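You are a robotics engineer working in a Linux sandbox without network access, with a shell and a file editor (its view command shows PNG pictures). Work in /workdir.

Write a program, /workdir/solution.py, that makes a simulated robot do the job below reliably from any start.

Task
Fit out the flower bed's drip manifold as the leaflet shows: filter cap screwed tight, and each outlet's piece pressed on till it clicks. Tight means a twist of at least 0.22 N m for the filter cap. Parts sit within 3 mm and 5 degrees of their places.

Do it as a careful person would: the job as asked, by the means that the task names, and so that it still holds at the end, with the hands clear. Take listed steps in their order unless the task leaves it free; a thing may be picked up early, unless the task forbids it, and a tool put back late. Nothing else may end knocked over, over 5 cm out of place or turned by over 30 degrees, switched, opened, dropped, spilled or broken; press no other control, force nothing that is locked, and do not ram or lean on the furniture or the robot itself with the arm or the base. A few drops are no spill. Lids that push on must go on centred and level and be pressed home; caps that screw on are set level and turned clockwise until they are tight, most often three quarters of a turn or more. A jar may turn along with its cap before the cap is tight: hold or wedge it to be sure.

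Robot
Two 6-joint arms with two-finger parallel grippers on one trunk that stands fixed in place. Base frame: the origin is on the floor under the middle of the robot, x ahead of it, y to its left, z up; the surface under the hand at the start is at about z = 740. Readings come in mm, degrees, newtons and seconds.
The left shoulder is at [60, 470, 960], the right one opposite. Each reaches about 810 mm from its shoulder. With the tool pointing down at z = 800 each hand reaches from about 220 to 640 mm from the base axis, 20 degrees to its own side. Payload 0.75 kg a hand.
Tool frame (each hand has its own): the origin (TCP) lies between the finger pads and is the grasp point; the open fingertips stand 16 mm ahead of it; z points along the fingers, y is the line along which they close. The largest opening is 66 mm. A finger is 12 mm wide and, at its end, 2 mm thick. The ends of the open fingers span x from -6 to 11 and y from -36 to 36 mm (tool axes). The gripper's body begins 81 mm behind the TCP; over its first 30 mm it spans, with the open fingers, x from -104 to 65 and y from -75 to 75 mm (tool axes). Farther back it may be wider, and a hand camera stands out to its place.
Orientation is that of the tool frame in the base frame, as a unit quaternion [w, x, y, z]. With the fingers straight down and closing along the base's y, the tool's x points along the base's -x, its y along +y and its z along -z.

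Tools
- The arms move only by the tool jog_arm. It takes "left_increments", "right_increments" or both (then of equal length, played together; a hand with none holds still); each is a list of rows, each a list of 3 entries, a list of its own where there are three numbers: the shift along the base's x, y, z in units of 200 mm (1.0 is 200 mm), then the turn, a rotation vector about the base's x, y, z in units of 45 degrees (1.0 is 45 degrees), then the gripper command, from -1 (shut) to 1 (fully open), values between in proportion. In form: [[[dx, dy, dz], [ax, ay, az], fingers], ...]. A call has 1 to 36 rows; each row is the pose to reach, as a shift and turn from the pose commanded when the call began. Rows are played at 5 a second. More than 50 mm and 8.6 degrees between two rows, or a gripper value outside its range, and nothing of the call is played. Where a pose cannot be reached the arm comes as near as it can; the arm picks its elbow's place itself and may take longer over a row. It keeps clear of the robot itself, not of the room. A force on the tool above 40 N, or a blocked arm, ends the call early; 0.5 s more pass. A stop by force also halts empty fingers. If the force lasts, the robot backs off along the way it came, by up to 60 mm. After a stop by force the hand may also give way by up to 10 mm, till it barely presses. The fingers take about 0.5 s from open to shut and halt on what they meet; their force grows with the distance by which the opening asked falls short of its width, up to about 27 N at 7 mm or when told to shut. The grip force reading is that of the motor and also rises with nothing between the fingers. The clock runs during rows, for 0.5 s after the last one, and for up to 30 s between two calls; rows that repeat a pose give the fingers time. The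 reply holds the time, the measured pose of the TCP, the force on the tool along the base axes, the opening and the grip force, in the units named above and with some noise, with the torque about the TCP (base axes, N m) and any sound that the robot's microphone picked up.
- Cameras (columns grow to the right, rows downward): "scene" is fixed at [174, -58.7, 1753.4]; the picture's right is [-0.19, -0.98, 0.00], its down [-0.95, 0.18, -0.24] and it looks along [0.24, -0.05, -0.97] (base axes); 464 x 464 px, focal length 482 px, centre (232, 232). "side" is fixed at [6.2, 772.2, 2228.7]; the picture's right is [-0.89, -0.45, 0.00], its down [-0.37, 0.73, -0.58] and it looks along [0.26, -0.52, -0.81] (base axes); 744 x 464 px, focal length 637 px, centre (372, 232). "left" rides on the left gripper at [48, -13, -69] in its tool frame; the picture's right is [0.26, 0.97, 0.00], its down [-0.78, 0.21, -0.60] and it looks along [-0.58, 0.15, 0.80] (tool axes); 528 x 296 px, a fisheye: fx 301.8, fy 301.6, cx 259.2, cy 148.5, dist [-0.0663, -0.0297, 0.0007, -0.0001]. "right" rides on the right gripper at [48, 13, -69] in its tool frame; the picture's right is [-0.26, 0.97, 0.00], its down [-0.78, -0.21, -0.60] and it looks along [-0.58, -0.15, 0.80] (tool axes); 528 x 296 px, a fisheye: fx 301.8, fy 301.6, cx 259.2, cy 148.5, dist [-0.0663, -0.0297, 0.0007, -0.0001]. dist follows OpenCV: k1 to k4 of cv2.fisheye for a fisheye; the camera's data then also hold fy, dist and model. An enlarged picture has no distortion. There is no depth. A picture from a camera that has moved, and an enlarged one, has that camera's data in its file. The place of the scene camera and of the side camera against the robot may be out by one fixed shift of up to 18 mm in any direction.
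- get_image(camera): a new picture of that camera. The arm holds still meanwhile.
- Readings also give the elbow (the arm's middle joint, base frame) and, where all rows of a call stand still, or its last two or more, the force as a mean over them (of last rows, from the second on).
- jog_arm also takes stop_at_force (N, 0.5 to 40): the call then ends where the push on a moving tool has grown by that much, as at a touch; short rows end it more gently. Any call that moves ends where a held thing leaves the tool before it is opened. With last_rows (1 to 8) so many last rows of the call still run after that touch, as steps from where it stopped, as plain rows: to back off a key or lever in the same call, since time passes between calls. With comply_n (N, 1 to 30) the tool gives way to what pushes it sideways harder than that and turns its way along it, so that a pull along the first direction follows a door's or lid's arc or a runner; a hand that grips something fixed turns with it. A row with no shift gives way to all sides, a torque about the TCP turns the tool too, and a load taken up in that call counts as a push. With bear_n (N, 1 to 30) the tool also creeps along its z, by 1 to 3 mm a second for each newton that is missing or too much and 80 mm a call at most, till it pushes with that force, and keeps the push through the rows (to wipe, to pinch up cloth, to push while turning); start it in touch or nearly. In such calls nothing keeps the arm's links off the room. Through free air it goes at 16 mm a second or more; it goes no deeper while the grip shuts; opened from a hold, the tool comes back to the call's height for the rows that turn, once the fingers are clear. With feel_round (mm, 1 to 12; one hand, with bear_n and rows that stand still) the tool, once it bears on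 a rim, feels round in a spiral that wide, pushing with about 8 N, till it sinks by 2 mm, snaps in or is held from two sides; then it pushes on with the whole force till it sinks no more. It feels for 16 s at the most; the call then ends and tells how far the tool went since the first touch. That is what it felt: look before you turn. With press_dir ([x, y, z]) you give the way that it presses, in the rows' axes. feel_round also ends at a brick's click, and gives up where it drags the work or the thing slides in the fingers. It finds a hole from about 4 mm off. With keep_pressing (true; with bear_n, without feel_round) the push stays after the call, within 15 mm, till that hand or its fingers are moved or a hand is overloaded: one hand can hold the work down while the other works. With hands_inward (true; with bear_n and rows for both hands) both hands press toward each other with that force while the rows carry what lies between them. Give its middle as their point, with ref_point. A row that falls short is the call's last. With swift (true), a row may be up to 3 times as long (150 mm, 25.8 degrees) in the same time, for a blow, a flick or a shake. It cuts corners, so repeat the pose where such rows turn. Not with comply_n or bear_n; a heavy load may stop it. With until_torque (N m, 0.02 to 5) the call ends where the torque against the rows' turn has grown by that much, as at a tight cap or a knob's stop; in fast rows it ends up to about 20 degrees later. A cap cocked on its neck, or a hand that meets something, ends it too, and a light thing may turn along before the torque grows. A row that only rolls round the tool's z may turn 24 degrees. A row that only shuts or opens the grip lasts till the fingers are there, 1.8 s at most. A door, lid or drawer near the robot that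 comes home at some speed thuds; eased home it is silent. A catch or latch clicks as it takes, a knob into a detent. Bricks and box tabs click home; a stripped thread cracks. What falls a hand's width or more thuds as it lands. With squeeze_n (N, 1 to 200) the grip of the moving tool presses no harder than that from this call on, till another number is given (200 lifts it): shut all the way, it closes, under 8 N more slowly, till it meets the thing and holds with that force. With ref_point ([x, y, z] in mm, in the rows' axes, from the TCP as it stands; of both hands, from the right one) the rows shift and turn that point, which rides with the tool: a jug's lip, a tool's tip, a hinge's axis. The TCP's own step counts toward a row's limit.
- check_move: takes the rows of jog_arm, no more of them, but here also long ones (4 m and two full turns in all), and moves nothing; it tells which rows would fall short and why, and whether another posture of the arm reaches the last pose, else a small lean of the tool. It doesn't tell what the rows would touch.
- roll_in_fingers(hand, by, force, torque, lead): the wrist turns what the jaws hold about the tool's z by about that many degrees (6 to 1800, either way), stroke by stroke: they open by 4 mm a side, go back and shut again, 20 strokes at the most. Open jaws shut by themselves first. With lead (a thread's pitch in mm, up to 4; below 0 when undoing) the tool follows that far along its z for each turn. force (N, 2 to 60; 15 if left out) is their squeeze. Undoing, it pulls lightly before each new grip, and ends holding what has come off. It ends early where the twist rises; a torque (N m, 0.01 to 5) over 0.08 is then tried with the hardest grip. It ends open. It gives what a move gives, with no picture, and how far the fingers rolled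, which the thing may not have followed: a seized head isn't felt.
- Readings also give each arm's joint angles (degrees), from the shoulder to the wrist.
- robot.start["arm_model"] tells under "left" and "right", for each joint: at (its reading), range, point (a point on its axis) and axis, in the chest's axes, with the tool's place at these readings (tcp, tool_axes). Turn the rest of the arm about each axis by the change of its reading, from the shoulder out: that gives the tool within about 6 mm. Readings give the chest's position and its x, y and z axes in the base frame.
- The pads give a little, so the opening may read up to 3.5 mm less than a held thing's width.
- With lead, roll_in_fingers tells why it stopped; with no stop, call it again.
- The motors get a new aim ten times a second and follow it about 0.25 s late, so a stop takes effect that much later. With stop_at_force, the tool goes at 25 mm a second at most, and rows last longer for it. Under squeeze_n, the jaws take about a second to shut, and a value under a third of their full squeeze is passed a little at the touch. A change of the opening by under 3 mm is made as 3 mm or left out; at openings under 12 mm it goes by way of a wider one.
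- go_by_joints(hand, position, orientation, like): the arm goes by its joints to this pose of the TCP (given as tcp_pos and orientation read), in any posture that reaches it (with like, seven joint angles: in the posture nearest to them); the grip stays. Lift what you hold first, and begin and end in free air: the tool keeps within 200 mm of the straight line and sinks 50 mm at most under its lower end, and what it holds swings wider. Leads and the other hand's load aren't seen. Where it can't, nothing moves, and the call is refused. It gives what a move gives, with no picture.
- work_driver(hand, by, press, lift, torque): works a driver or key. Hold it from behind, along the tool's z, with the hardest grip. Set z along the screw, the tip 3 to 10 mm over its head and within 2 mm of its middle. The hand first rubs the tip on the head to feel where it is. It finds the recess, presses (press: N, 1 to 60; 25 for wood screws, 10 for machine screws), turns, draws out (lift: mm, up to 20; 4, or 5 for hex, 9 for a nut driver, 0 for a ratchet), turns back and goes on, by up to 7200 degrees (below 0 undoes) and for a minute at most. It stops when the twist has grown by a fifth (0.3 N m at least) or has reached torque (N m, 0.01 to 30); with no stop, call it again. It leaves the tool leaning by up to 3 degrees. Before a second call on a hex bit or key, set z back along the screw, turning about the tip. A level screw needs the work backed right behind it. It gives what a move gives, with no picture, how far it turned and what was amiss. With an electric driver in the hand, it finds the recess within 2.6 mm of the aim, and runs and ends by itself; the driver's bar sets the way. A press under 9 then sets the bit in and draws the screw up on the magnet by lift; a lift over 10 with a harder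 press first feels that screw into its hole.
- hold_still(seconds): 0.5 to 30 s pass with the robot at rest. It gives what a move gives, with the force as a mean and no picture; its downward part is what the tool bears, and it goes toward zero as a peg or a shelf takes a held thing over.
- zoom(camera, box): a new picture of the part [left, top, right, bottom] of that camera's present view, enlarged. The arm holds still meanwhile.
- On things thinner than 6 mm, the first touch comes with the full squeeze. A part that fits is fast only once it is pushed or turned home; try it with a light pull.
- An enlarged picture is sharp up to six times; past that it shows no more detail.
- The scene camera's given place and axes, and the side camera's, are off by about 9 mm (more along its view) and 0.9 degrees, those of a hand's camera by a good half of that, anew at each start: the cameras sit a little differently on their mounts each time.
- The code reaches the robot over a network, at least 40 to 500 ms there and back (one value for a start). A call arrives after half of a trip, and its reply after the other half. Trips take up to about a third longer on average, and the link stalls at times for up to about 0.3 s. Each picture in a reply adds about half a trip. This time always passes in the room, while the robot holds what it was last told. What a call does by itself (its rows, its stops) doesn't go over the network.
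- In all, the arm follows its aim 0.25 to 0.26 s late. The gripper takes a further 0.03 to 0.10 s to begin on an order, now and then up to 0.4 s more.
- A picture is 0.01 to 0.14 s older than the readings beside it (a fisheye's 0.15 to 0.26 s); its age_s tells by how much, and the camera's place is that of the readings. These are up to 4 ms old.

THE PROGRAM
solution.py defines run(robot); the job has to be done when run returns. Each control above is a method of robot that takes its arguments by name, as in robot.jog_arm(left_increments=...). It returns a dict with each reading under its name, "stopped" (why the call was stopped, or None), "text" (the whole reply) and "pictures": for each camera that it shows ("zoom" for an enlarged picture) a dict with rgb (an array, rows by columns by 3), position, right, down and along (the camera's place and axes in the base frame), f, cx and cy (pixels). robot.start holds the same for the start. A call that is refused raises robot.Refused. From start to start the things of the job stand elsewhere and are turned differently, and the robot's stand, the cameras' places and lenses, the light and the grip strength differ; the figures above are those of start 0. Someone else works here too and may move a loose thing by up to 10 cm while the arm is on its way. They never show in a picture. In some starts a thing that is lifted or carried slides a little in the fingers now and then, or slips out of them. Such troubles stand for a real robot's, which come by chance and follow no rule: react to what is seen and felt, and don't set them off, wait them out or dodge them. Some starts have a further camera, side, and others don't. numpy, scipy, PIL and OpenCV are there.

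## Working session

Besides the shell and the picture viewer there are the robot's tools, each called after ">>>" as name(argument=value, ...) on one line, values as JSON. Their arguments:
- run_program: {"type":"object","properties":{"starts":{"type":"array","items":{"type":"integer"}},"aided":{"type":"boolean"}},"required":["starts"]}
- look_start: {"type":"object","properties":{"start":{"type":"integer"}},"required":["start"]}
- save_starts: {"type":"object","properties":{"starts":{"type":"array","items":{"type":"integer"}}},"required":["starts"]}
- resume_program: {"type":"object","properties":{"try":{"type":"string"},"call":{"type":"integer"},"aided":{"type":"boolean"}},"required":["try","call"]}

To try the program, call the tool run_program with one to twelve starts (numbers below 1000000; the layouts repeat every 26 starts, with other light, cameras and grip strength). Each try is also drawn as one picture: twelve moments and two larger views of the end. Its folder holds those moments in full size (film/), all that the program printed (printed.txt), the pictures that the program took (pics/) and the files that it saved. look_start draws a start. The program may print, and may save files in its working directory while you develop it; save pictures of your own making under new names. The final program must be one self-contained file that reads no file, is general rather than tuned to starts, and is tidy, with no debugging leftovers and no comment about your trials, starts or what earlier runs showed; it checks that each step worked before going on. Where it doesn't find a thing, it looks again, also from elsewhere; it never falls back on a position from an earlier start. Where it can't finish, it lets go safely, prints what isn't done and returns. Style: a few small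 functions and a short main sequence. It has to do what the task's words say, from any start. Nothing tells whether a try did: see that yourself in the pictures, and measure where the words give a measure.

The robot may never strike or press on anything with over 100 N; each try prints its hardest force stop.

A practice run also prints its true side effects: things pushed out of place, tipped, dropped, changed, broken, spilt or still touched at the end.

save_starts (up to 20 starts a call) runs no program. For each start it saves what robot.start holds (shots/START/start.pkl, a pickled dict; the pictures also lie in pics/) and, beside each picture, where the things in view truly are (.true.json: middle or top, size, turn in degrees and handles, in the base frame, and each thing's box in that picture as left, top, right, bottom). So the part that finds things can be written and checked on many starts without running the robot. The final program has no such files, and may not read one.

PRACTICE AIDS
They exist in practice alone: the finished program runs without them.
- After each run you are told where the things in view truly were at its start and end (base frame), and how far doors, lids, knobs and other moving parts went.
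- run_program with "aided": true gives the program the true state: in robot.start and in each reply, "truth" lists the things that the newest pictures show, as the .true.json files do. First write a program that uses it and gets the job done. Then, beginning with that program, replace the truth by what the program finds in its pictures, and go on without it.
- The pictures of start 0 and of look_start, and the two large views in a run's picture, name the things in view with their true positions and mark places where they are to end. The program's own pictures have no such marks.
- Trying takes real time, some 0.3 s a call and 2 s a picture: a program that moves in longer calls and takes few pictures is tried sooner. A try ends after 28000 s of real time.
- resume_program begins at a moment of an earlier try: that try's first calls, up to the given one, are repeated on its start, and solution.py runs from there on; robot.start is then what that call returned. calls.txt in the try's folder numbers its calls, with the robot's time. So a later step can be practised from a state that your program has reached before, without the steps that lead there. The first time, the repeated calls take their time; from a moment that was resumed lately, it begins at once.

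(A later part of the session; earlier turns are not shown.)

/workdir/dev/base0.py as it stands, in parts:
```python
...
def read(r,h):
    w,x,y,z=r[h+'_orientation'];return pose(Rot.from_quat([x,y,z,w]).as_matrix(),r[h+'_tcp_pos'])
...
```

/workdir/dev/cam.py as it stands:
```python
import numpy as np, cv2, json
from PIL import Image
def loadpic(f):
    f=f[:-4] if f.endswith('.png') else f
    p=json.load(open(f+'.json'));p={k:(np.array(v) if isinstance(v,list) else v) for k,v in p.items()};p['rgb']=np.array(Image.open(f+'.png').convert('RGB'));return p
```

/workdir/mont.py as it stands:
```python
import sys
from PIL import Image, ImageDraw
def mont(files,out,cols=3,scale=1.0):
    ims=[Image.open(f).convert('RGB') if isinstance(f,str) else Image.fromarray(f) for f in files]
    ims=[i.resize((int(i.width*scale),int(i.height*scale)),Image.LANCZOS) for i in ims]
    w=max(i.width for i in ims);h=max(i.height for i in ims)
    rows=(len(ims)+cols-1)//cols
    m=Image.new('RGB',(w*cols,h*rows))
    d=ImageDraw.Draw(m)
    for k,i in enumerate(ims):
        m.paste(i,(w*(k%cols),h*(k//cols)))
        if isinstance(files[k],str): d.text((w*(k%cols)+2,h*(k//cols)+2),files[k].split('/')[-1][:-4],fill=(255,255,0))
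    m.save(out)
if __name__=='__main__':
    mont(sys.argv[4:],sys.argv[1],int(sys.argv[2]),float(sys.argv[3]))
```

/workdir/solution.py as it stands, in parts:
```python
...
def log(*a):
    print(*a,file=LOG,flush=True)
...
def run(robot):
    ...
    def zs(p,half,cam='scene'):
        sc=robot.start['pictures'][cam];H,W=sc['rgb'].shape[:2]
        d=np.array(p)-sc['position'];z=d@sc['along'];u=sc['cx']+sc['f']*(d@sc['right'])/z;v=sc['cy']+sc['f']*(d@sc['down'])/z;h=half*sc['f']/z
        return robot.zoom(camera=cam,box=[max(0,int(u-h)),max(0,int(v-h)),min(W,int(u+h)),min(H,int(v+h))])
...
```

View /workdir/v/a.png

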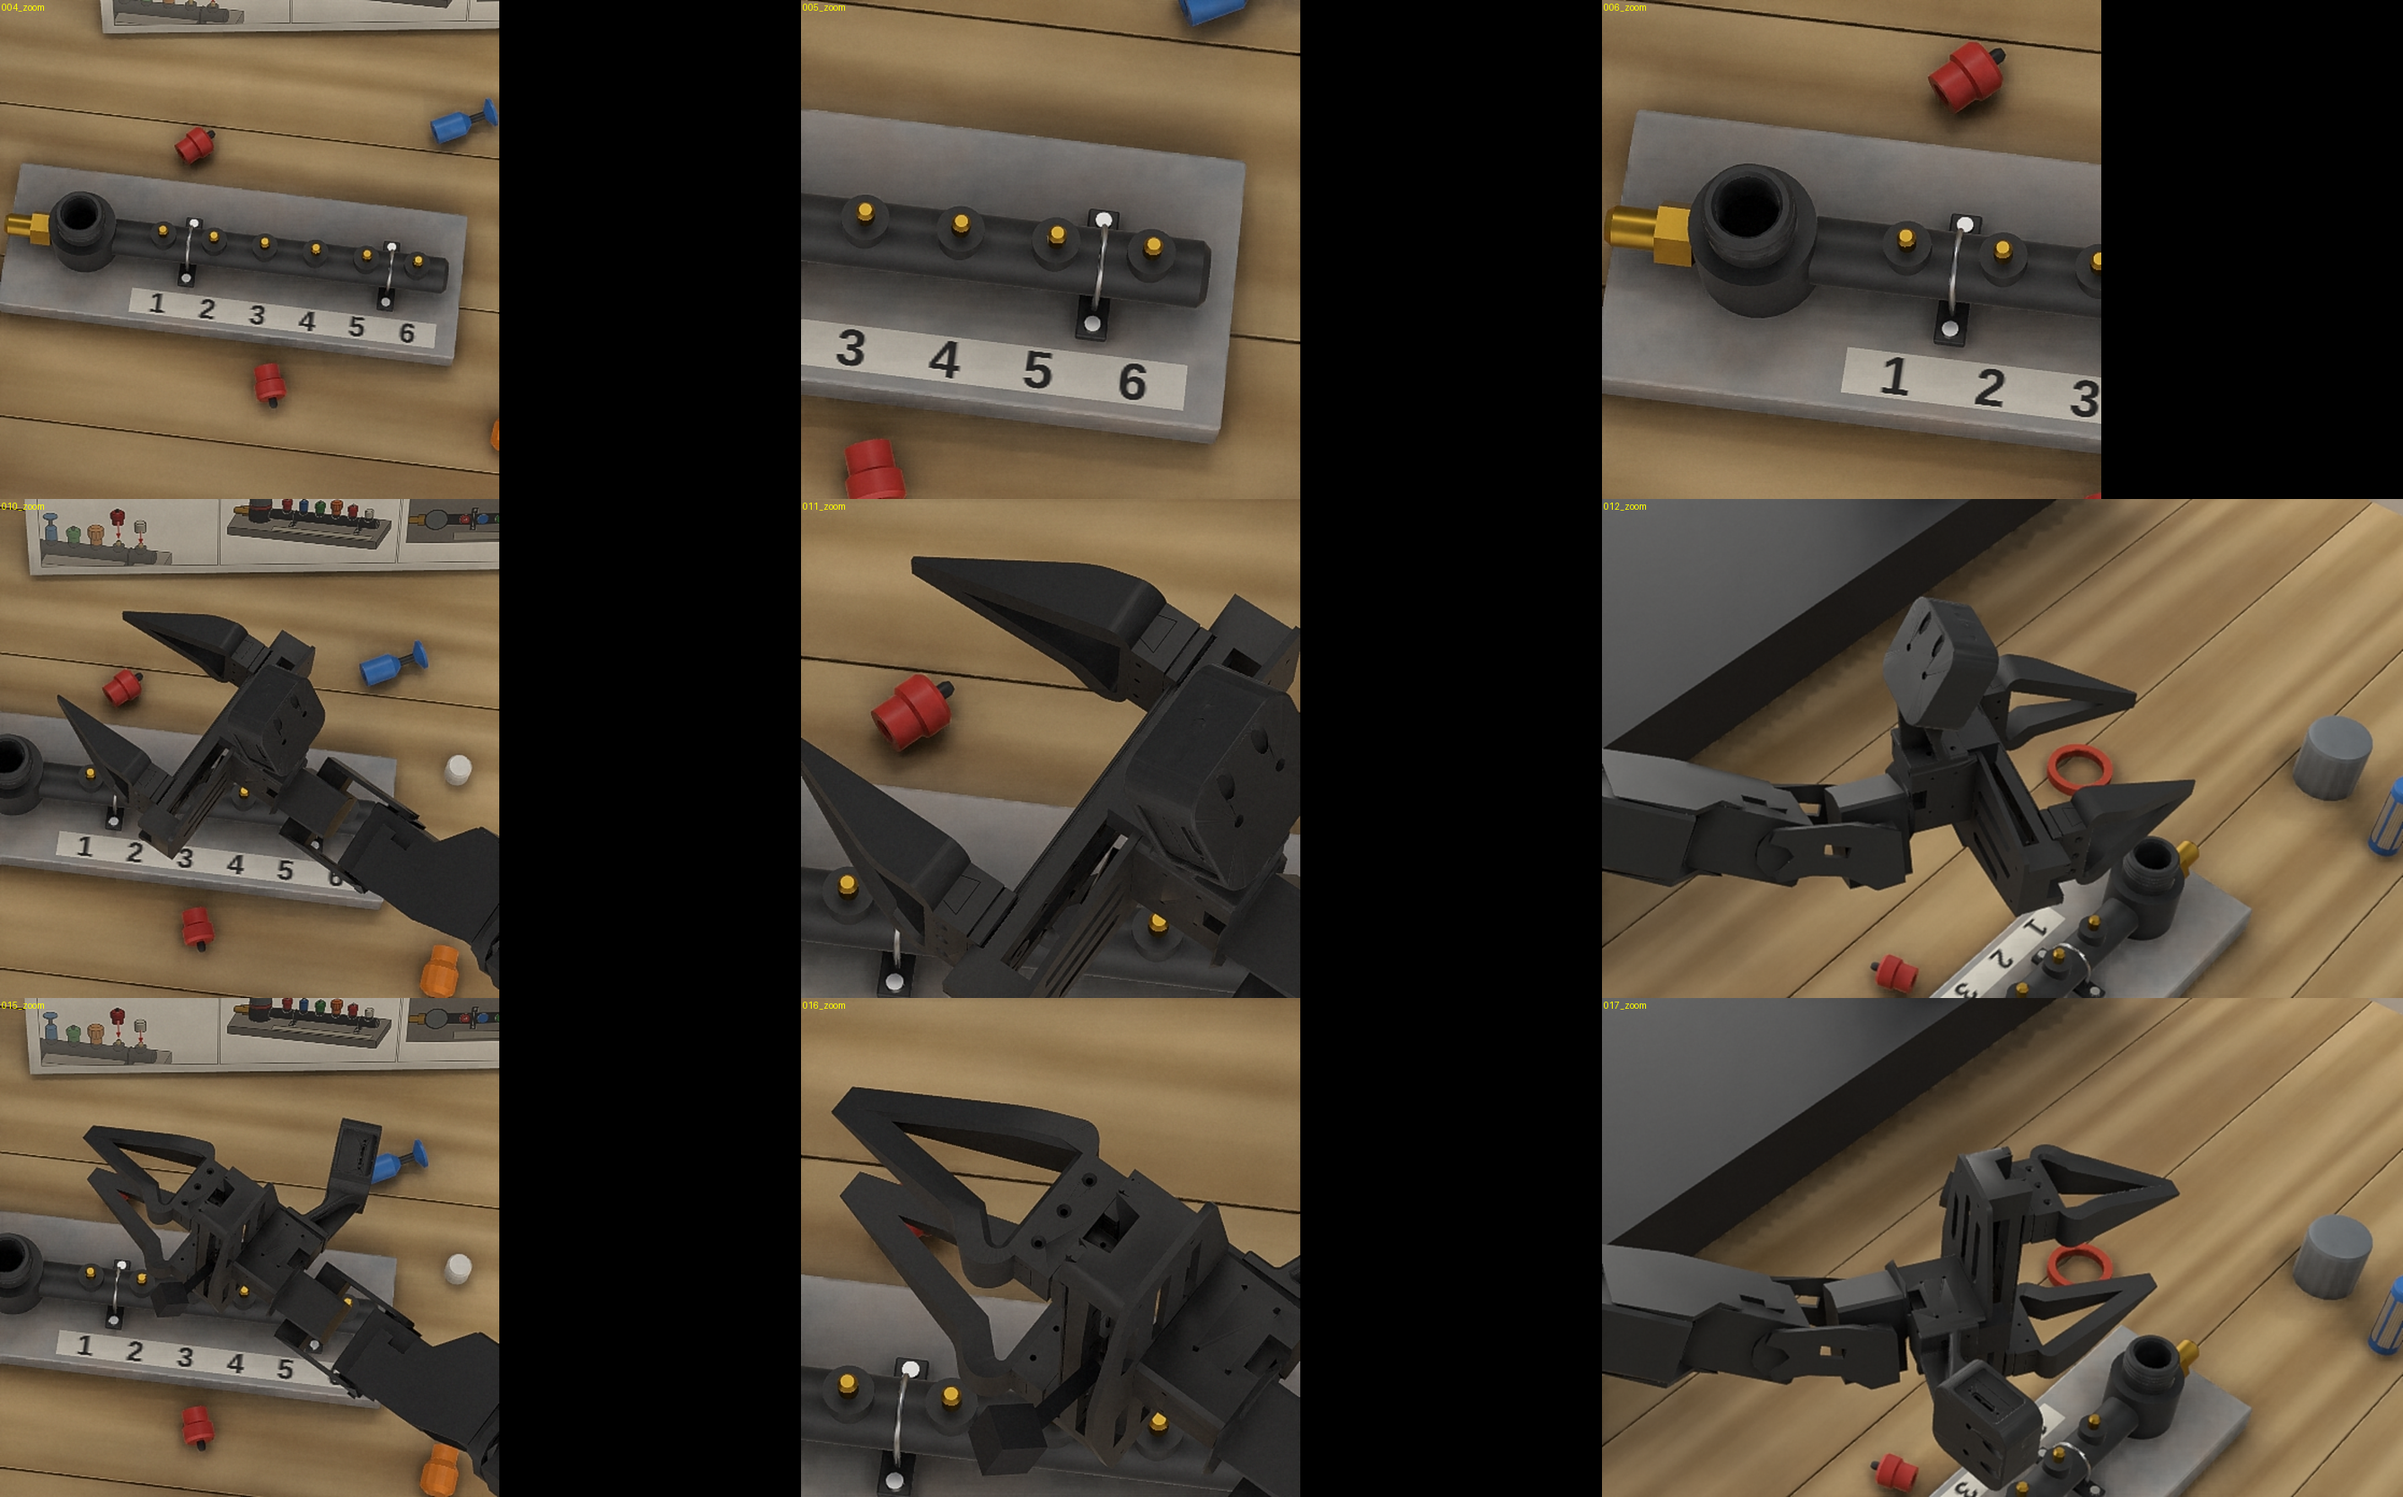

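```bash
cd /workdir; mkdir -p src; cat > src/10_geom.py <<'E'
"""Fits out the drip manifold: screen, sealing ring, filter cap, then the six outlets."""
from dataclasses import dataclass, field
from itertools import product

import cv2
import numpy as np
from scipy import ndimage
from scipy.optimize import least_squares
from scipy.spatial.transform import Rotation

# ---------------------------------------------------------------- geometry (mm, degrees)
X, Y, Z = np.eye(3)
TABLE = 740.0
norm, inv = np.linalg.norm, np.linalg.inv


def unit(v):
    return v / np.maximum(norm(v, axis=-1, keepdims=True), 1e-9)


def turn(vector):
    return Rotation.from_rotvec(vector, degrees=True).as_matrix()


def turn_of(matrix):
    return Rotation.from_matrix(matrix).as_rotvec(degrees=True)


def frame(rotation=np.eye(3), origin=(0, 0, 0)):
    pose = np.eye(4)
    pose[:3, :3], pose[:3, 3] = rotation, origin
    return pose


def shift(vector):
    return frame(origin=vector)


def spin(vector, about=np.zeros(3)):
    return shift(about) @ frame(turn(vector)) @ shift(-about)


def apply(pose, points):
    return np.asarray(points, float) @ pose[:3, :3].T + pose[:3, 3]


def heading(v):
    return np.degrees(np.arctan2(v[1], v[0]))


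def swing(a, b):
    """The shortest turn that takes direction a to direction b."""
    axis = np.cross(a, b)
    return unit(axis) * np.degrees(np.arctan2(norm(axis), a @ b))


def wrap(angle):
    return (angle + 180) % 360 - 180
E
cat >> dev/cam.py <<'E'
exec(open('/workdir/src/10_geom.py').read())
np.set_printoptions(precision=2,suppress=True,linewidth=200)
def campose(p):
    return frame(Rotation.from_matrix(np.c_[p['right'],p['down'],p['along']]).as_matrix(),p['position'])
def proj(p,P,T=None):
    c=apply(inv(campose(p) if T is None else T),P)
    return np.stack([p['cx']+p['f']*c[...,0]/c[...,2],p['cy']+p['f']*c[...,1]/c[...,2]],-1)
def rect(p,T,ax,ay,off,xr,yr,s=5,C=None,gain=1.6):
    xs=np.arange(xr[0],xr[1],1/s);ys=np.arange(yr[0],yr[1],1/s)
    P=xs[None,:,None]*ax+ys[:,None,None]*ay+off
    uv=(proj(p,apply(T,P),C)-0.5).astype(np.float32)
    im=np.clip(cv2.remap(p['rgb'],uv[...,0],uv[...,1],cv2.INTER_CUBIC)*gain,0,255).astype(np.uint8)
    o=im.copy()
    for x in range(int(np.ceil(xr[0]/10))*10,xr[1],10):
        cv2.line(o,(int((x-xr[0])*s),0),(int((x-xr[0])*s),9999),(0,255,255),1)
    for y in range(int(np.ceil(yr[0]/10))*10,yr[1],10):
        cv2.line(o,(0,int((y-yr[0])*s)),(9999,int((y-yr[0])*s)),(0,255,255),1)
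    im=cv2.addWeighted(im,.75,o,.25,0)
    for x in range(int(np.ceil(xr[0]/10))*10,xr[1],10 if s>3.5 else 20): cv2.putText(im,str(x),(int((x-xr[0])*s)-8,10),0,.35,(255,255,255))
    for y in range(int(np.ceil(yr[0]/10))*10,yr[1],10): cv2.putText(im,str(y),(0,int((y-yr[0])*s)+4),0,.35,(255,255,255))
    return im
E
cat > /tmp/a.py <<'E'
import sys;sys.path[:0]=['/workdir/dev','/workdir']
from cam import *;import pickle;from mont import mont
d='runs/006_start5/';T=pickle.load(open(d+'poses.pkl','rb'))
a=rect(loadpic(d+'pics/015_zoom'),T[1],Z,X,Y*33,(-90,30),(-50,70),5,gain=2)
b=rect(loadpic(d+'pics/011_zoom'),T[0],Z,Y,X*-8,(-90,30),(-85,35),5,gain=2)
c=rect(loadpic(d+'pics/015_zoom'),T[1],Z,X,Y*0,(-220,20),(-130,110),2.5,gain=2)
print([apply(inv(t),loadpic(d+'pics/015_zoom')['position']) for t in T])
mont([a,b,c],'v/a.png',3)
E
python3 /tmp/a.py
```

```text
[array([-1062.2 ,   328.73,  -305.49]), array([ 312.39, 1068.39, -301.76])]
```

View /workdir/v/a.png

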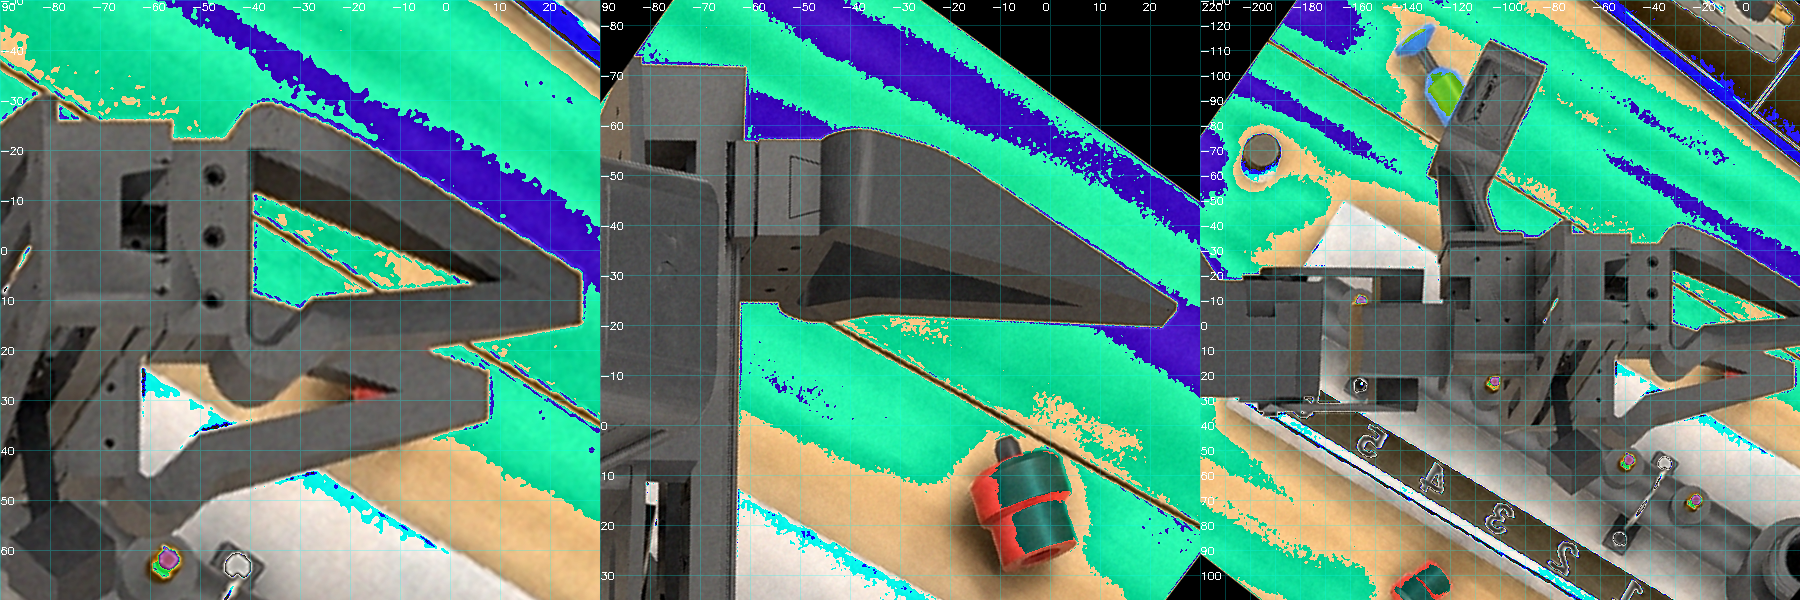

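```bash
cd /workdir
sed -i 's/INTER_CUBIC)\*gain/INTER_CUBIC).astype(float)*gain/' dev/cam.py
cat > /tmp/a.py <<'E'
import sys;sys.path[:0]=['/workdir/dev','/workdir']
from cam import *;import pickle,collections
S=collections.defaultdict(list)
for s in range(26):
  st=pickle.load(open(f'shots/{s}/start.pkl','rb'))
  for c in('scene','side','left','right'):
    p=st['pictures'][c];im=cv2.GaussianBlur(p['rgb'].astype(np.float32),(0,0),1)
    l=np.log(im+8);rg=l[...,0]-l[...,1];gb=l[...,1]-l[...,2]
    m=(rg>0.05)&(rg<.5)&(gb>.15)&(gb<.7)&(im[...,1]>60)
    w=np.median(l[m],0)
    S['wood '+c].append([w[0]-w[1],w[1]-w[2],w[1]])
    S['woodsd '+c].append([rg[m].std(),gb[m].std(),l[m][:,1].std()])
    if c=='side':continue
    for t in json.load(open(f'shots/{s}/pics/000_{c}.true.json'))['things']:
        if t['name'] in('manifold leaflet',):continue
        b=t['box'];q=(l[b[1]:b[3],b[0]:b[2]]-w).reshape(-1,3)
        if len(q)<30: continue
        f=np.c_[q[:,0]-q[:,1],q[:,1]-q[:,2],q[:,1]]
        n=t['name']
        if n=='stopper':k=q[:,2]
        elif n in('filter cap','drip manifold'):
            k=-(f[:,0]+f[:,1])*(f[:,2]>-.6)
        elif n in('sprayer','filter screen'):k=-(f[:,0]+f[:,1])
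        elif n=='bubbler':k=f[:,0]+f[:,1]
        else:k=abs(f[:,0]+.1)
        v=np.median(f[k>=np.percentile(k,80)],0)
        if n=='dripper':n+=str(v[0]>0)
        S[n].append(v)
for k,v in sorted(S.items()):
    print('%-16s'%k,len(v),*np.percentile(v,[0,10,50,90,100],axis=0).T)
E
python3 /tmp/a.py
```

```text
Traceback (most recent call last):
  File "/tmp/a.py", line 16, in <module>
    b=t['box'];q=(l[b[1]:b[3],b[0]:b[2]]-w).reshape(-1,3)
      ~^^^^^^^
KeyError: 'box'
```

```bash
cd /workdir; sed -i "s/if t\['name'\] in('manifold leaflet',):continue/if t['name'] in('manifold leaflet',) or 'box' not in t:continue/" /tmp/a.py; python3 /tmp/a.py
```

```text
bubbler          59 [-0.11  0.03  0.36  0.38  0.39] [-0.2   0.03  0.5   0.57  0.67] [-0.56 -0.31 -0.19 -0.11 -0.01]
drip manifold    43 [-0.16 -0.16 -0.15 -0.14 -0.09] [-0.32 -0.31 -0.3  -0.28 -0.22] [-0.18 -0.15 -0.07 -0.01  0.11]
dripperFalse     65 [-0.84 -0.8  -0.75 -0.26 -0.13] [-0.36 -0.27  0.23  0.26  0.3 ] [-2.02 -0.25 -0.05  0.03  0.34]
dripperTrue      118 [0.   0.66 0.78 0.85 0.9 ] [-0.27 -0.25 -0.22 -0.17  0.04] [-1.01 -0.88 -0.79 -0.64  0.03]
filter cap       63 [-0.23 -0.21 -0.2  -0.03  0.01] [-0.38 -0.37 -0.35 -0.08 -0.01] [-0.53 -0.4  -0.13 -0.07  0.05]
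filter screen    61 [-0.76 -0.68 -0.61 -0.16 -0.08] [-0.78 -0.74 -0.7  -0.31 -0.24] [-1.   -0.63 -0.18 -0.08  0.16]
sealing ring     54 [-0.    0.42  0.51  0.63  0.66] [-0.08 -0.04 -0.03  0.01  0.03] [-0.94 -0.77 -0.62 -0.52 -0.14]
sprayer          56 [-0.7  -0.66 -0.56 -0.33 -0.  ] [-0.75 -0.74 -0.71 -0.31 -0.02] [-0.74 -0.4  -0.26 -0.12  0.18]
stopper          61 [-0.5  -0.16 -0.15 -0.12  0.02] [-0.31 -0.3  -0.28 -0.25  0.02] [-0.98  0.08  0.39  0.47  0.54]
wood left        26 [0.07 0.14 0.16 0.2  0.23] [0.28 0.29 0.31 0.35 0.38] [4.89 4.92 5.03 5.13 5.21]
wood right       26 [0.14 0.14 0.16 0.19 0.2 ] [0.28 0.28 0.32 0.34 0.34] [4.86 4.93 5.03 5.12 5.22]
wood scene       26 [0.12 0.14 0.17 0.2  0.23] [0.29 0.3  0.33 0.36 0.39] [4.75 4.8  4.88 5.05 5.13]
wood side        26 [0.11 0.13 0.16 0.2  0.21] [0.29 0.29 0.31 0.35 0.37] [4.8  4.83 4.92 5.09 5.12]
woodsd left      26 [0.02 0.02 0.02 0.03 0.03] [0.03 0.03 0.04 0.04 0.05] [0.12 0.13 0.14 0.15 0.17]
woodsd right     26 [0.02 0.02 0.02 0.03 0.03] [0.03 0.03 0.03 0.04 0.04] [0.1  0.11 0.13 0.14 0.16]
woodsd scene     26 [0.02 0.02 0.02 0.03 0.04] [0.03 0.03 0.03 0.04 0.06] [0.14 0.15 0.17 0.19 0.2 ]
woodsd side      26 [0.02 0.02 0.02 0.04 0.04] [0.03 0.03 0.03 0.04 0.06] [0.14 0.14 0.16 0.18 0.19]
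```

```bash
cd /workdir
cat > src/20_shapes.py <<'E'


# ---------------------------------------------------------------- shapes of the things
TONES = ("dark", "brass", "grey", "label", "white", "red", "green", "blue", "orange")


@dataclass
class Shape:
    """Edge samples (point, tangent, both face normals, tone) and the solids that may hide them."""
    edges: np.ndarray
    solids: list = field(default_factory=list)

    def __add__(self, other):
        return Shape(np.vstack([self.edges, other.edges]), self.solids + other.solids)

    def at(self, pose):
        edges = self.edges.copy()
        edges[:, :12] = (edges[:, :12].reshape(-1, 4, 3) @ pose[:3, :3].T).reshape(-1, 12)
        edges[:, :3] += pose[:3, 3]
        return Shape(edges, [(profile, pose @ own) for profile, own in self.solids])

    def hides(self, points, eye):
        rays = points[:, None] + unit(eye - points)[:, None] * np.geomspace(1, 130, 36)[:, None]
        hidden = np.zeros(len(points), bool)
        for profile, pose in self.solids:
            x, y, z = np.moveaxis(apply(inv(pose), rays), -1, 0)
            radius = np.interp(z, profile[:, 1], profile[:, 0], left=0, right=0)
            hidden |= (np.hypot(x, y) < radius - 0.15).any(1)
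        return hidden

    def outline(self, eye):
        """The silhouette seen from eye: points, outward normals and the tone inside."""
        sight = eye - self.edges[:, :3]
        e = self.edges[(sight * self.edges[:, 6:9]).sum(1) * (sight * self.edges[:, 9:12]).sum(1) < 0]
        e = e[~self.hides(e[:, :3], eye)]
        out = unit(np.cross(e[:, 3:6], eye - e[:, :3]))
        out *= np.sign((out * (e[:, 6:9] + e[:, 9:12])).sum(1, keepdims=True))
        return e[:, :3], out, e[:, 12].astype(int)


def edge_rows(tone, *vectors):
    rows = np.concatenate(np.broadcast_arrays(*vectors), -1).reshape(-1, 12)
    return np.c_[rows, np.full(len(rows), TONES.index(tone))]


def lathe(tone, profile, step=1.0):
    """A solid of revolution about z; the profile lists (radius, height) from the bottom up."""
    profile = np.array(profile, float)
    closed = np.vstack([[0, profile[0, 1]], profile, [0, profile[-1, 1]]])
    faces = unit(np.diff(closed, axis=0))[:, ::-1] * [1, -1]

    def around(rz, angles):
        return np.c_[rz[0] * np.cos(angles), rz[0] * np.sin(angles), np.full(len(angles), rz[1])]

    rows = []
    for corner, below, above in zip(profile, faces, faces[1:]):
        if below[0] * above[1] - below[1] * above[0] > 0:
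            a = np.linspace(0, 2 * np.pi, int(2 * np.pi * corner[0] / step), endpoint=False)
            rows.append(edge_rows(tone, around(corner, a), around((1, 0), a + np.pi / 2),
                                  around(below, a), around(above, a)))
    a, half = np.radians(np.arange(0, 360, 6)), np.radians(3)
    for low, high, face in zip(profile, profile[1:], faces[1:]):
        count = int(norm(high - low) / step + 0.7) * (high[1] > low[1])
        rows += [edge_rows(tone, around(low + (high - low) * (i + 0.5) / count, a), around(high - low, a),
                           around(face, a - half), around(face, a + half)) for i in range(count)]
    return Shape(np.vstack(rows), [(profile, frame())])


def block(tone, low, high, step):
    rows = []
    for axis, s, t in product(range(3), (-1, 1), (-1, 1)):
        along, a, b = np.roll(np.eye(3), -axis, 0)
        middle, half = np.add(low, high) / 2, np.subtract(high, low) / 2
        places = np.arange(2 - half[axis], half[axis] - 1.7, step)[:, None]
        rows.append(edge_rows(tone, middle + half * (s * a + t * b) + places * along, along, s * a, t * b))
    return Shape(np.vstack(rows))
E
cat > src/40_view.py <<'E'


# ---------------------------------------------------------------- fitting shapes to pictures
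def ramp(value, zero, one):
    return np.clip((value - zero) / (one - zero), 0, 1)


def wood_colour(rgb):
    """The table's log colour in a picture: the camera's reference for cast and brightness."""
    colour = np.log(cv2.GaussianBlur(rgb.astype(np.float32), (0, 0), 1) + 8)
    rg, gb = colour[..., 0] - colour[..., 1], colour[..., 1] - colour[..., 2]
    return np.median(colour[(rg > 0.03) & (rg < 0.4) & (gb > 0.18) & (gb < 0.6) & (colour[..., 1] > 4.1)], 0)


class View:
    """A picture, its camera, and how much each pixel looks like each tone."""

    def __init__(self, picture, wood, pose=None):
        axes = np.c_[picture["right"], picture["down"], picture["along"]]
        self.pose = frame(turn(turn_of(axes)), picture["position"]) if pose is None else pose
        self.focal, self.centre = picture["f"], np.array([picture["cx"], picture["cy"]]) - 0.5
        self.rgb = cv2.GaussianBlur(picture["rgb"].astype(np.float32), (0, 0), 0.7)
        self.size = np.array(self.rgb.shape[1::-1])
        self.free = np.ones(self.rgb.shape[:2], np.uint8)
        r, g, b = np.moveaxis(np.log(self.rgb + 8) - wood, -1, 0)
        grey = ramp(b - r, 0.08, 0.4) * ramp(b - r, 1.0, 0.75) * ramp(g - r, 0.55, 0.35)
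        self.tones = np.stack([
            ramp(np.maximum(r + 0.15, g), -0.15, -0.95),
            ramp(g - b, 0.1, 0.6) * ramp(r - g, -0.3, -0.1),
            grey * ramp(g, -1.1, -0.8),
            grey * ramp(g, -0.3, 0.45) * 2,
            grey * ramp(g, -0.35, 0.2),
            ramp(r - g, 0.12, 0.5) * ramp(r - 2 * g + b, 0.05, 0.35),
            ramp(g - r, 0.25, 0.65) * ramp(g - b, -0.2, 0.0),
            ramp(b - r, 0.65, 1.15) * ramp(b - g, 0.35, 0.5),
            ramp(r - b, 0.2, 0.7) * ramp(r - g, 0.1, 0.25) * ramp(g - b, 0.05, 0.25),
        ]).astype(np.float32)

    def project(self, points):
        local = apply(inv(self.pose), points)
        return self.centre + self.focal * local[..., :2] / np.maximum(local[..., 2:], 1)

    def ground(self, pixels, height):
        """Where the lines of sight through pixels meet a level plane."""
        flat = (np.asarray(pixels, float) - self.centre) / self.focal
        rays = flat @ self.pose[:3, :2].T + self.pose[:3, 2]
        return self.pose[:3, 3] + rays * (height - self.pose[2, 3]) / np.minimum(rays[..., 2:], -1e-3)

    def shows(self, pixels):
        u, v = np.clip(pixels, 0, self.size - 1).astype(int).T
        return ((pixels > 3) & (pixels < self.size - 4)).all(-1) & (self.free[v, u] > 0)

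    def cover(self, points, margin=3):
        """Leaves out what lies behind the convex body with these corners."""
        hull = cv2.convexHull(np.clip(self.project(points), -9000, 9000).astype(np.int32))
        cv2.fillConvexPoly(self.free, hull, 0)
        cv2.polylines(self.free, [hull], True, 0, 2 * margin)


def sample(image, pixels):
    return cv2.remap(image, pixels.astype(np.float32), None, cv2.INTER_LINEAR, borderMode=cv2.BORDER_REPLICATE)


def edge_strength(view, pixels, normals, tones, offsets):
    """Along each normal, how clearly the picture steps out of the wanted tone (offsets 0.5 px apart)."""
    line = pixels[:, None] + normals[:, None] * offsets[:, None]
    aside = normals[:, None, ::-1] * [1.2, -1.2]
    rgb = sum(sample(view.rgb, line + k * aside) for k in (-1, 0, 1)) / 3
    tone = np.zeros(line.shape[:2], np.float32)
    for t in set(tones):
        tone[tones == t] = sample(view.tones[t], line[tones == t])
    drop = ndimage.correlate1d(tone, np.r_[1, 1, 1, 1, 0, 0, 0, -1, -1, -1, -1] / 4, mode="nearest")
    slope = norm(np.gradient(rgb, axis=1), axis=-1)
    crest = slope / np.maximum(ndimage.maximum_filter1d(slope, 13), 2.5)
    return ramp(drop, 0.08, 0.3) * crest ** 2


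def nudged(pivot, change):
    return pivot @ frame(turn(change[3:]), change[:3]) @ inv(pivot)


def edge_terms(view, shape, pose, pivot, spread, reach):
    """Edge strengths across the visible outline, and how far each point moves per unit of spread."""
    points, out, tones = shape.outline(apply(inv(pose), view.pose[:3, 3]))
    points, out = apply(pose, points), out @ pose[:3, :3].T
    seen = view.shows(view.project(points))
    if seen.sum() < 12:
        return None
    points, out, tones = points[seen], out[seen], tones[seen]
    pixels = view.project(points)
    tangents = unit(view.project(points + 0.1 * np.cross(out, unit(points - view.pose[:3, 3]))) - pixels)
    normals = tangents[:, ::-1] * [1, -1]
    normals *= np.sign((normals * (view.project(points + 0.1 * out) - pixels)).sum(1, keepdims=True))
    moves = np.stack([((view.project(apply(nudged(pivot, d), points)) - pixels) * normals).sum(1) * 100
                      for d in np.diag(spread) / 100], 1)
    reach = np.ceil(np.clip(reach * np.percentile(norm(moves, axis=1), 80), 7, 110))
    offsets = np.arange(-reach, reach + 0.1, 0.5)
    return edge_strength(view, pixels, normals, tones, offsets), offsets, moves, pixels, tones


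def search_step(strength, offsets, moves, width):
    """The change that lays most of the outline on edges, by an ever finer random search."""
    random, rows = np.random.default_rng(0), np.arange(0, len(moves), len(moves) // 220 + 1)
    scale, best = np.median(norm(moves, axis=1)), np.zeros((1, 6))
    for count, keep in ((2500, 40), (1600, 20), (1200, 10), (800, 5), (500, 1)):
        blur = max(0.16 * width * scale, 0.7) * 2
        soft = ndimage.gaussian_filter1d(ndimage.maximum_filter1d(strength[rows], int(2 * blur) | 1), blur * 0.7)
        tries = np.vstack([best, np.resize(best, (count, 6)) + random.normal(0, width, (count, 6))])
        index = np.clip((tries @ moves[rows].T - offsets[0]) * 2 + 0.5, 0, len(offsets) - 1).astype(int)
        score = soft[np.arange(len(rows)), index].mean(1) - 0.002 * (tries ** 2).sum(1)
        best, width = tries[np.argsort(-score)[:keep]], width * 0.5
    return best[0]


def polish_step(strength, offsets, moves, total):
    """The least-squares change towards the nearest edges, and how well each point is then borne out."""
    change = np.zeros(6)
    for width in (3.0, 2.0, 1.5, 1.2, 1.2):
        near = strength * np.exp(-0.5 * ((offsets - (moves @ change)[:, None]) / width) ** 2)
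        peak = strength ** 2 * (abs(offsets - offsets[near.argmax(1)][:, None]) < 1.6) + 1e-9
        found = (peak * offsets).sum(1) / peak.sum(1)
        weight = near.max(1) / (1 + ((found - moves @ change) / (0.6 * width)) ** 2) / 4
        change = np.linalg.solve(moves.T * weight @ moves + np.eye(6), moves.T @ (weight * found) - total)
    return change, near.max(1)


@dataclass
class Fit:
    pose: np.ndarray
    share: float = 0.0
    count: float = 0.0


def fit(view, shape, guess, spread, pivot=None):
    """Fits a shape's outline. Spread is the doubt in shift and turn along the pivot's axes."""
    pivot, spread, total = guess if pivot is None else pivot, np.array(spread, float), np.zeros(6)
    for width in (1.0, 0.3, 0, 0):
        move = nudged(pivot, total * spread)
        terms = edge_terms(view, shape, move @ guess, move @ pivot, spread, 3 * width)
        if terms is None:
            return Fit(guess)
        if width:
            total += search_step(*terms[:3], width)
        else:
            change, support = polish_step(*terms[:3], total)
            total += change
    result = Fit(nudged(pivot, total * spread) @ guess, support.mean(), support.sum())
    DBG_FIT(view, shape, guess, result, terms, support, total * spread)
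    return result
E
cat > dev/off.py <<'E'
import sys,glob,pickle,time;sys.path[:0]=['/workdir/dev','/workdir']
from cam import *
from mont import mont
LAST={}
def DBG_FIT(view,shape,guess,res,terms,support,ch): LAST.update(terms=terms,support=support,change=ch)
def DBG(*a): pass
def DBG_IMG(*a): pass
for f in sorted(glob.glob('/workdir/src/*.py')): exec(compile(open(f).read(),f,'exec'))
def draw(view,shape,pose,im=None,col=(0,255,0),s=1):
    if im is None: im=cv2.resize(np.clip(view.rgb*1.25,0,255).astype(np.uint8),None,fx=s,fy=s,interpolation=cv2.INTER_CUBIC)
    p,_,_=shape.outline(apply(inv(pose),view.pose[:3,3]));u=view.project(apply(pose,p));u=u[view.shows(u)]
    for q in np.round((u+.5)*s-.5).astype(int): im[q[1],q[0]]=col
    return im
def bundle(make,dims,items,free,iters=6,prior=3.):
    """items: list of [view,pose,spread,pivot]; refines dims and poses together"""
    for it in range(iters):
        sh=make(dims);n=len(free);H=np.eye(n)/prior**2;g=np.zeros(n);shares=[]
        ds=[]
        for k in free:
            for e in (.003,-.003):
                s2=make({**dims,k:dims[k]+e})
                if s2.edges.shape==sh.edges.shape: ds.append((s2.edges[:,:3]-sh.edges[:,:3])/e);break
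        from scipy.spatial import cKDTree
        tree=cKDTree(sh.edges[:,:3]);back=[]
        for item in items:
            view,pose,spread,pivot=item;spread=np.array(spread,float)
            st,off,mv,pix,tones=edge_terms(view,sh,pose,pivot,spread,1.0)
            p,out,_=sh.outline(apply(inv(pose),view.pose[:3,3]));seen=view.shows(view.project(apply(pose,p)));p=p[seen];out=out[seen];idx=tree.query(p)[1]
            P=apply(pose,p);O=out@pose[:3,:3].T
            t=unit(view.project(P+.1*np.cross(O,unit(P-view.pose[:3,3])))-pix);nn=t[:,::-1]*[1,-1]
            sc=abs(((view.project(P+.01*O)-pix)*nn).sum(1))*100
            D=np.stack([(d[idx]*out).sum(1)*sc for d in ds],1)
            wd=np.maximum(1.2,sc*2.0*0.6**it)[:,None]
            near=st*np.exp(-.5*(off/wd)**2);peak=st**2*(abs(off-off[near.argmax(1)][:,None])<1.6)+1e-9;found=(peak*off).sum(1)/peak.sum(1)
            w=near.max(1)/(1+(found/wd[:,0])**2);shares.append(near.max(1).mean())
            A=inv(mv.T*w@mv+np.eye(6));B=mv.T*w@D;a=mv.T@(w*found)
            H+=D.T*w@D-B.T@A@B;g+=D.T@(w*found)-B.T@A@a;back.append((A,B,a,spread))
        x=np.linalg.solve(H,g)
        for k,v in zip(free,x): dims[k]+=v
        for item,(A,B,a,spread) in zip(items,back): item[1]=nudged(item[3],A@(a-B@x)*spread)@item[1]
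    print({k:round(float(v),2) for k,v in dims.items()},np.array(shares))
E
cat > /tmp/a.py <<'E'
exec(open('/workdir/dev/off.py').read())
def make(d):
    y=d['y']
    s=block('grey',(-165+d['rr'],-55+d['rr'],d['rr']),(165-d['rr'],55-d['rr'],d['h']-d['rr']),5)+block('label',(d['lx0'],d['ly0'],d['h']),(d['lx1'],d['ly1'],d['h']),3)
    s+=lathe('dark',[(d['pr'],0),(d['pr'],d['pe']+80-3),(d['pr']-2,d['pe']+80)],4).at(frame(turn(90*Y),(-80,y,d['pz'])))
    s+=lathe('dark',[(d['hr'],d['h']),(d['hr'],d['hz']),(d['nr'],d['hz']),(d['nr'],80.5),(d['nr']-1.5,82)],2.5).at(shift((d['hx'],y,0)))
    for i in range(6):
        o=shift((d['x0']+d['p']*i,y,0))
        s+=lathe('dark',[(d['br'],d['pz']),(d['br'],d['bz'])],2).at(o)+lathe('brass',[(d['ar'],d['bz']),(d['ar'],d['az']-d['ac']),(d['at'],d['az'])],.8).at(o)
    return s
dims=dict(y=5,rr=.5,h=22,lx0=-70,lx1=146,ly0=-49,ly1=-31,pr=12.5,pe=150,pz=44,hr=23.5,hz=64,nr=17,hx=-108,x0=-52,p=36,br=9,bz=62,ar=3.5,ac=2.5,at=2.3,az=71)
d='runs/006_start5/pics/'
if __name__=='__main__':
  M=frame(turn(-90*Z),(491,93,740));items=[];ims=[]
  for f,c in(('004','scene'),('005','scene'),('006','scene'),('007','side')):
    f=sorted(glob.glob(d+'*zoom.png'))[len(items)]
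    v=View(loadpic(f),wood_colour(loadpic(d+'000_'+c)['rgb']))
    t=time.time();r=fit(v,make(dims),M if len(items) in(0,3) else items[0][1],(12,12,3,.5,.5,1) if len(items) in(0,3) else (1,1,1,.1,.1,.1));print(r.share,r.count,LAST['change'],time.time()-t)
    items.append([v,r.pose,(5,5,5,.5,.5,.5),M])
  rec=pickle.load(open('runs/006_start5/rec.pkl','rb'))
  for h,rp,p in rec:
    v=View(p,wood_colour(loadpic(d+'000_'+h)['rgb']))
    piv=shift(rp[h+'_tcp_pos'])
    r=fit(v,make(dims),M,(8,8,8,2.5,2.5,2.5),piv);print(h,round(r.share,2),int(r.count),LAST['change'])
    items.append([v,r.pose,(3,3,3,1,1,1),piv])
  pickle.dump([i[1] for i in items],open('/tmp/poses.pkl','wb'))
  mont([draw(items[i][0],make(dims),items[i][1])[:528,:528] for i in(0,1,2,4,5,9,16,17,22)],'v/a.png',3)
E
python3 /tmp/a.py
```

```text
0.43201918330112093 410.4182241360649 [-11.41 -12.21   2.67  -0.32   0.99  -0.08] 0.12309932708740234
0.4148713011929328 215.31820531913212 [ 0.47 -0.15  0.07 -0.02  0.    0.03] 0.09704899787902832
0.346699687914111 173.0031442691414 [-0.09 -0.33  0.24  0.    0.04 -0.03] 0.09426236152648926
0.40856423074354337 394.6730468982629 [24.11 12.92 -1.59  0.61 -0.62 -0.05] 0.12729883193969727
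right 0.31 212 [-1.37 -5.27 -1.78  0.05  0.6  -0.53]
right 0.64 288 [-9.09 -8.19 -7.19 -0.03  0.99 -0.33]
right 0.66 279 [-7.89 -8.09 -7.42  0.01  0.87 -0.17]
right 0.29 188 [ -1.52 -17.2   -3.17   0.07   0.61  -0.41]
right 0.18 170 [ 2.53  5.26 -1.15  0.    0.63 -0.61]
right 0.29 222 [ 3.36 -6.13 -3.27 -0.54  0.26 -1.44]
right 0.27 149 [ 2.9  -4.77 -2.91 -0.35  0.46 -1.01]
right 0.3 216 [ 2.76  5.96 -2.46  0.07  0.45 -0.75]
right 0.45 431 [-2.13  0.39 -5.15  0.06 -4.44 -0.48]
right 0.38 299 [ 4.68  8.39 -3.73 -2.38 -1.4  -1.14]
right 0.58 336 [ 2.27 -7.54 -6.56  0.14  0.83 -1.39]
right 0.61 431 [ 0.76 -6.1  -4.9   0.12  0.68 -0.92]
left 0.46 178 [-6.33  3.91 -1.16 -2.39  1.    6.34]
left 0.45 122 [-6.02 10.9  -5.18 -4.83 -0.53  4.13]
left 0.51 200 [-3.41  8.34 -4.14 -4.19  3.91  5.86]
left 0.48 270 [-12.21   4.06  -3.94  -3.08  -2.18   7.13]
left 0.15 127 [ 1.83  5.23 -1.6  -2.65  1.54  6.71]
left 0.3 246 [-1.22  7.78 -5.53 -3.99 -2.16  5.73]
left 0.3 237 [ 6.71  6.22 -3.14 -4.41  3.78  5.36]
left 0.29 241 [ 6.66  4.79 -1.33 -3.77  3.92  5.72]
left 0.53 495 [-3.44  0.47 -4.02 -2.1  -1.9   6.5 ]
left 0.31 236 [11.02 -7.7   4.11 -2.15  3.96  4.33]
left 0.28 198 [ 2.68  5.09  0.42 -3.89  0.12  4.23]
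left 0.26 218 [ 8.01  0.07  2.96 -1.31  3.63  5.85]
```

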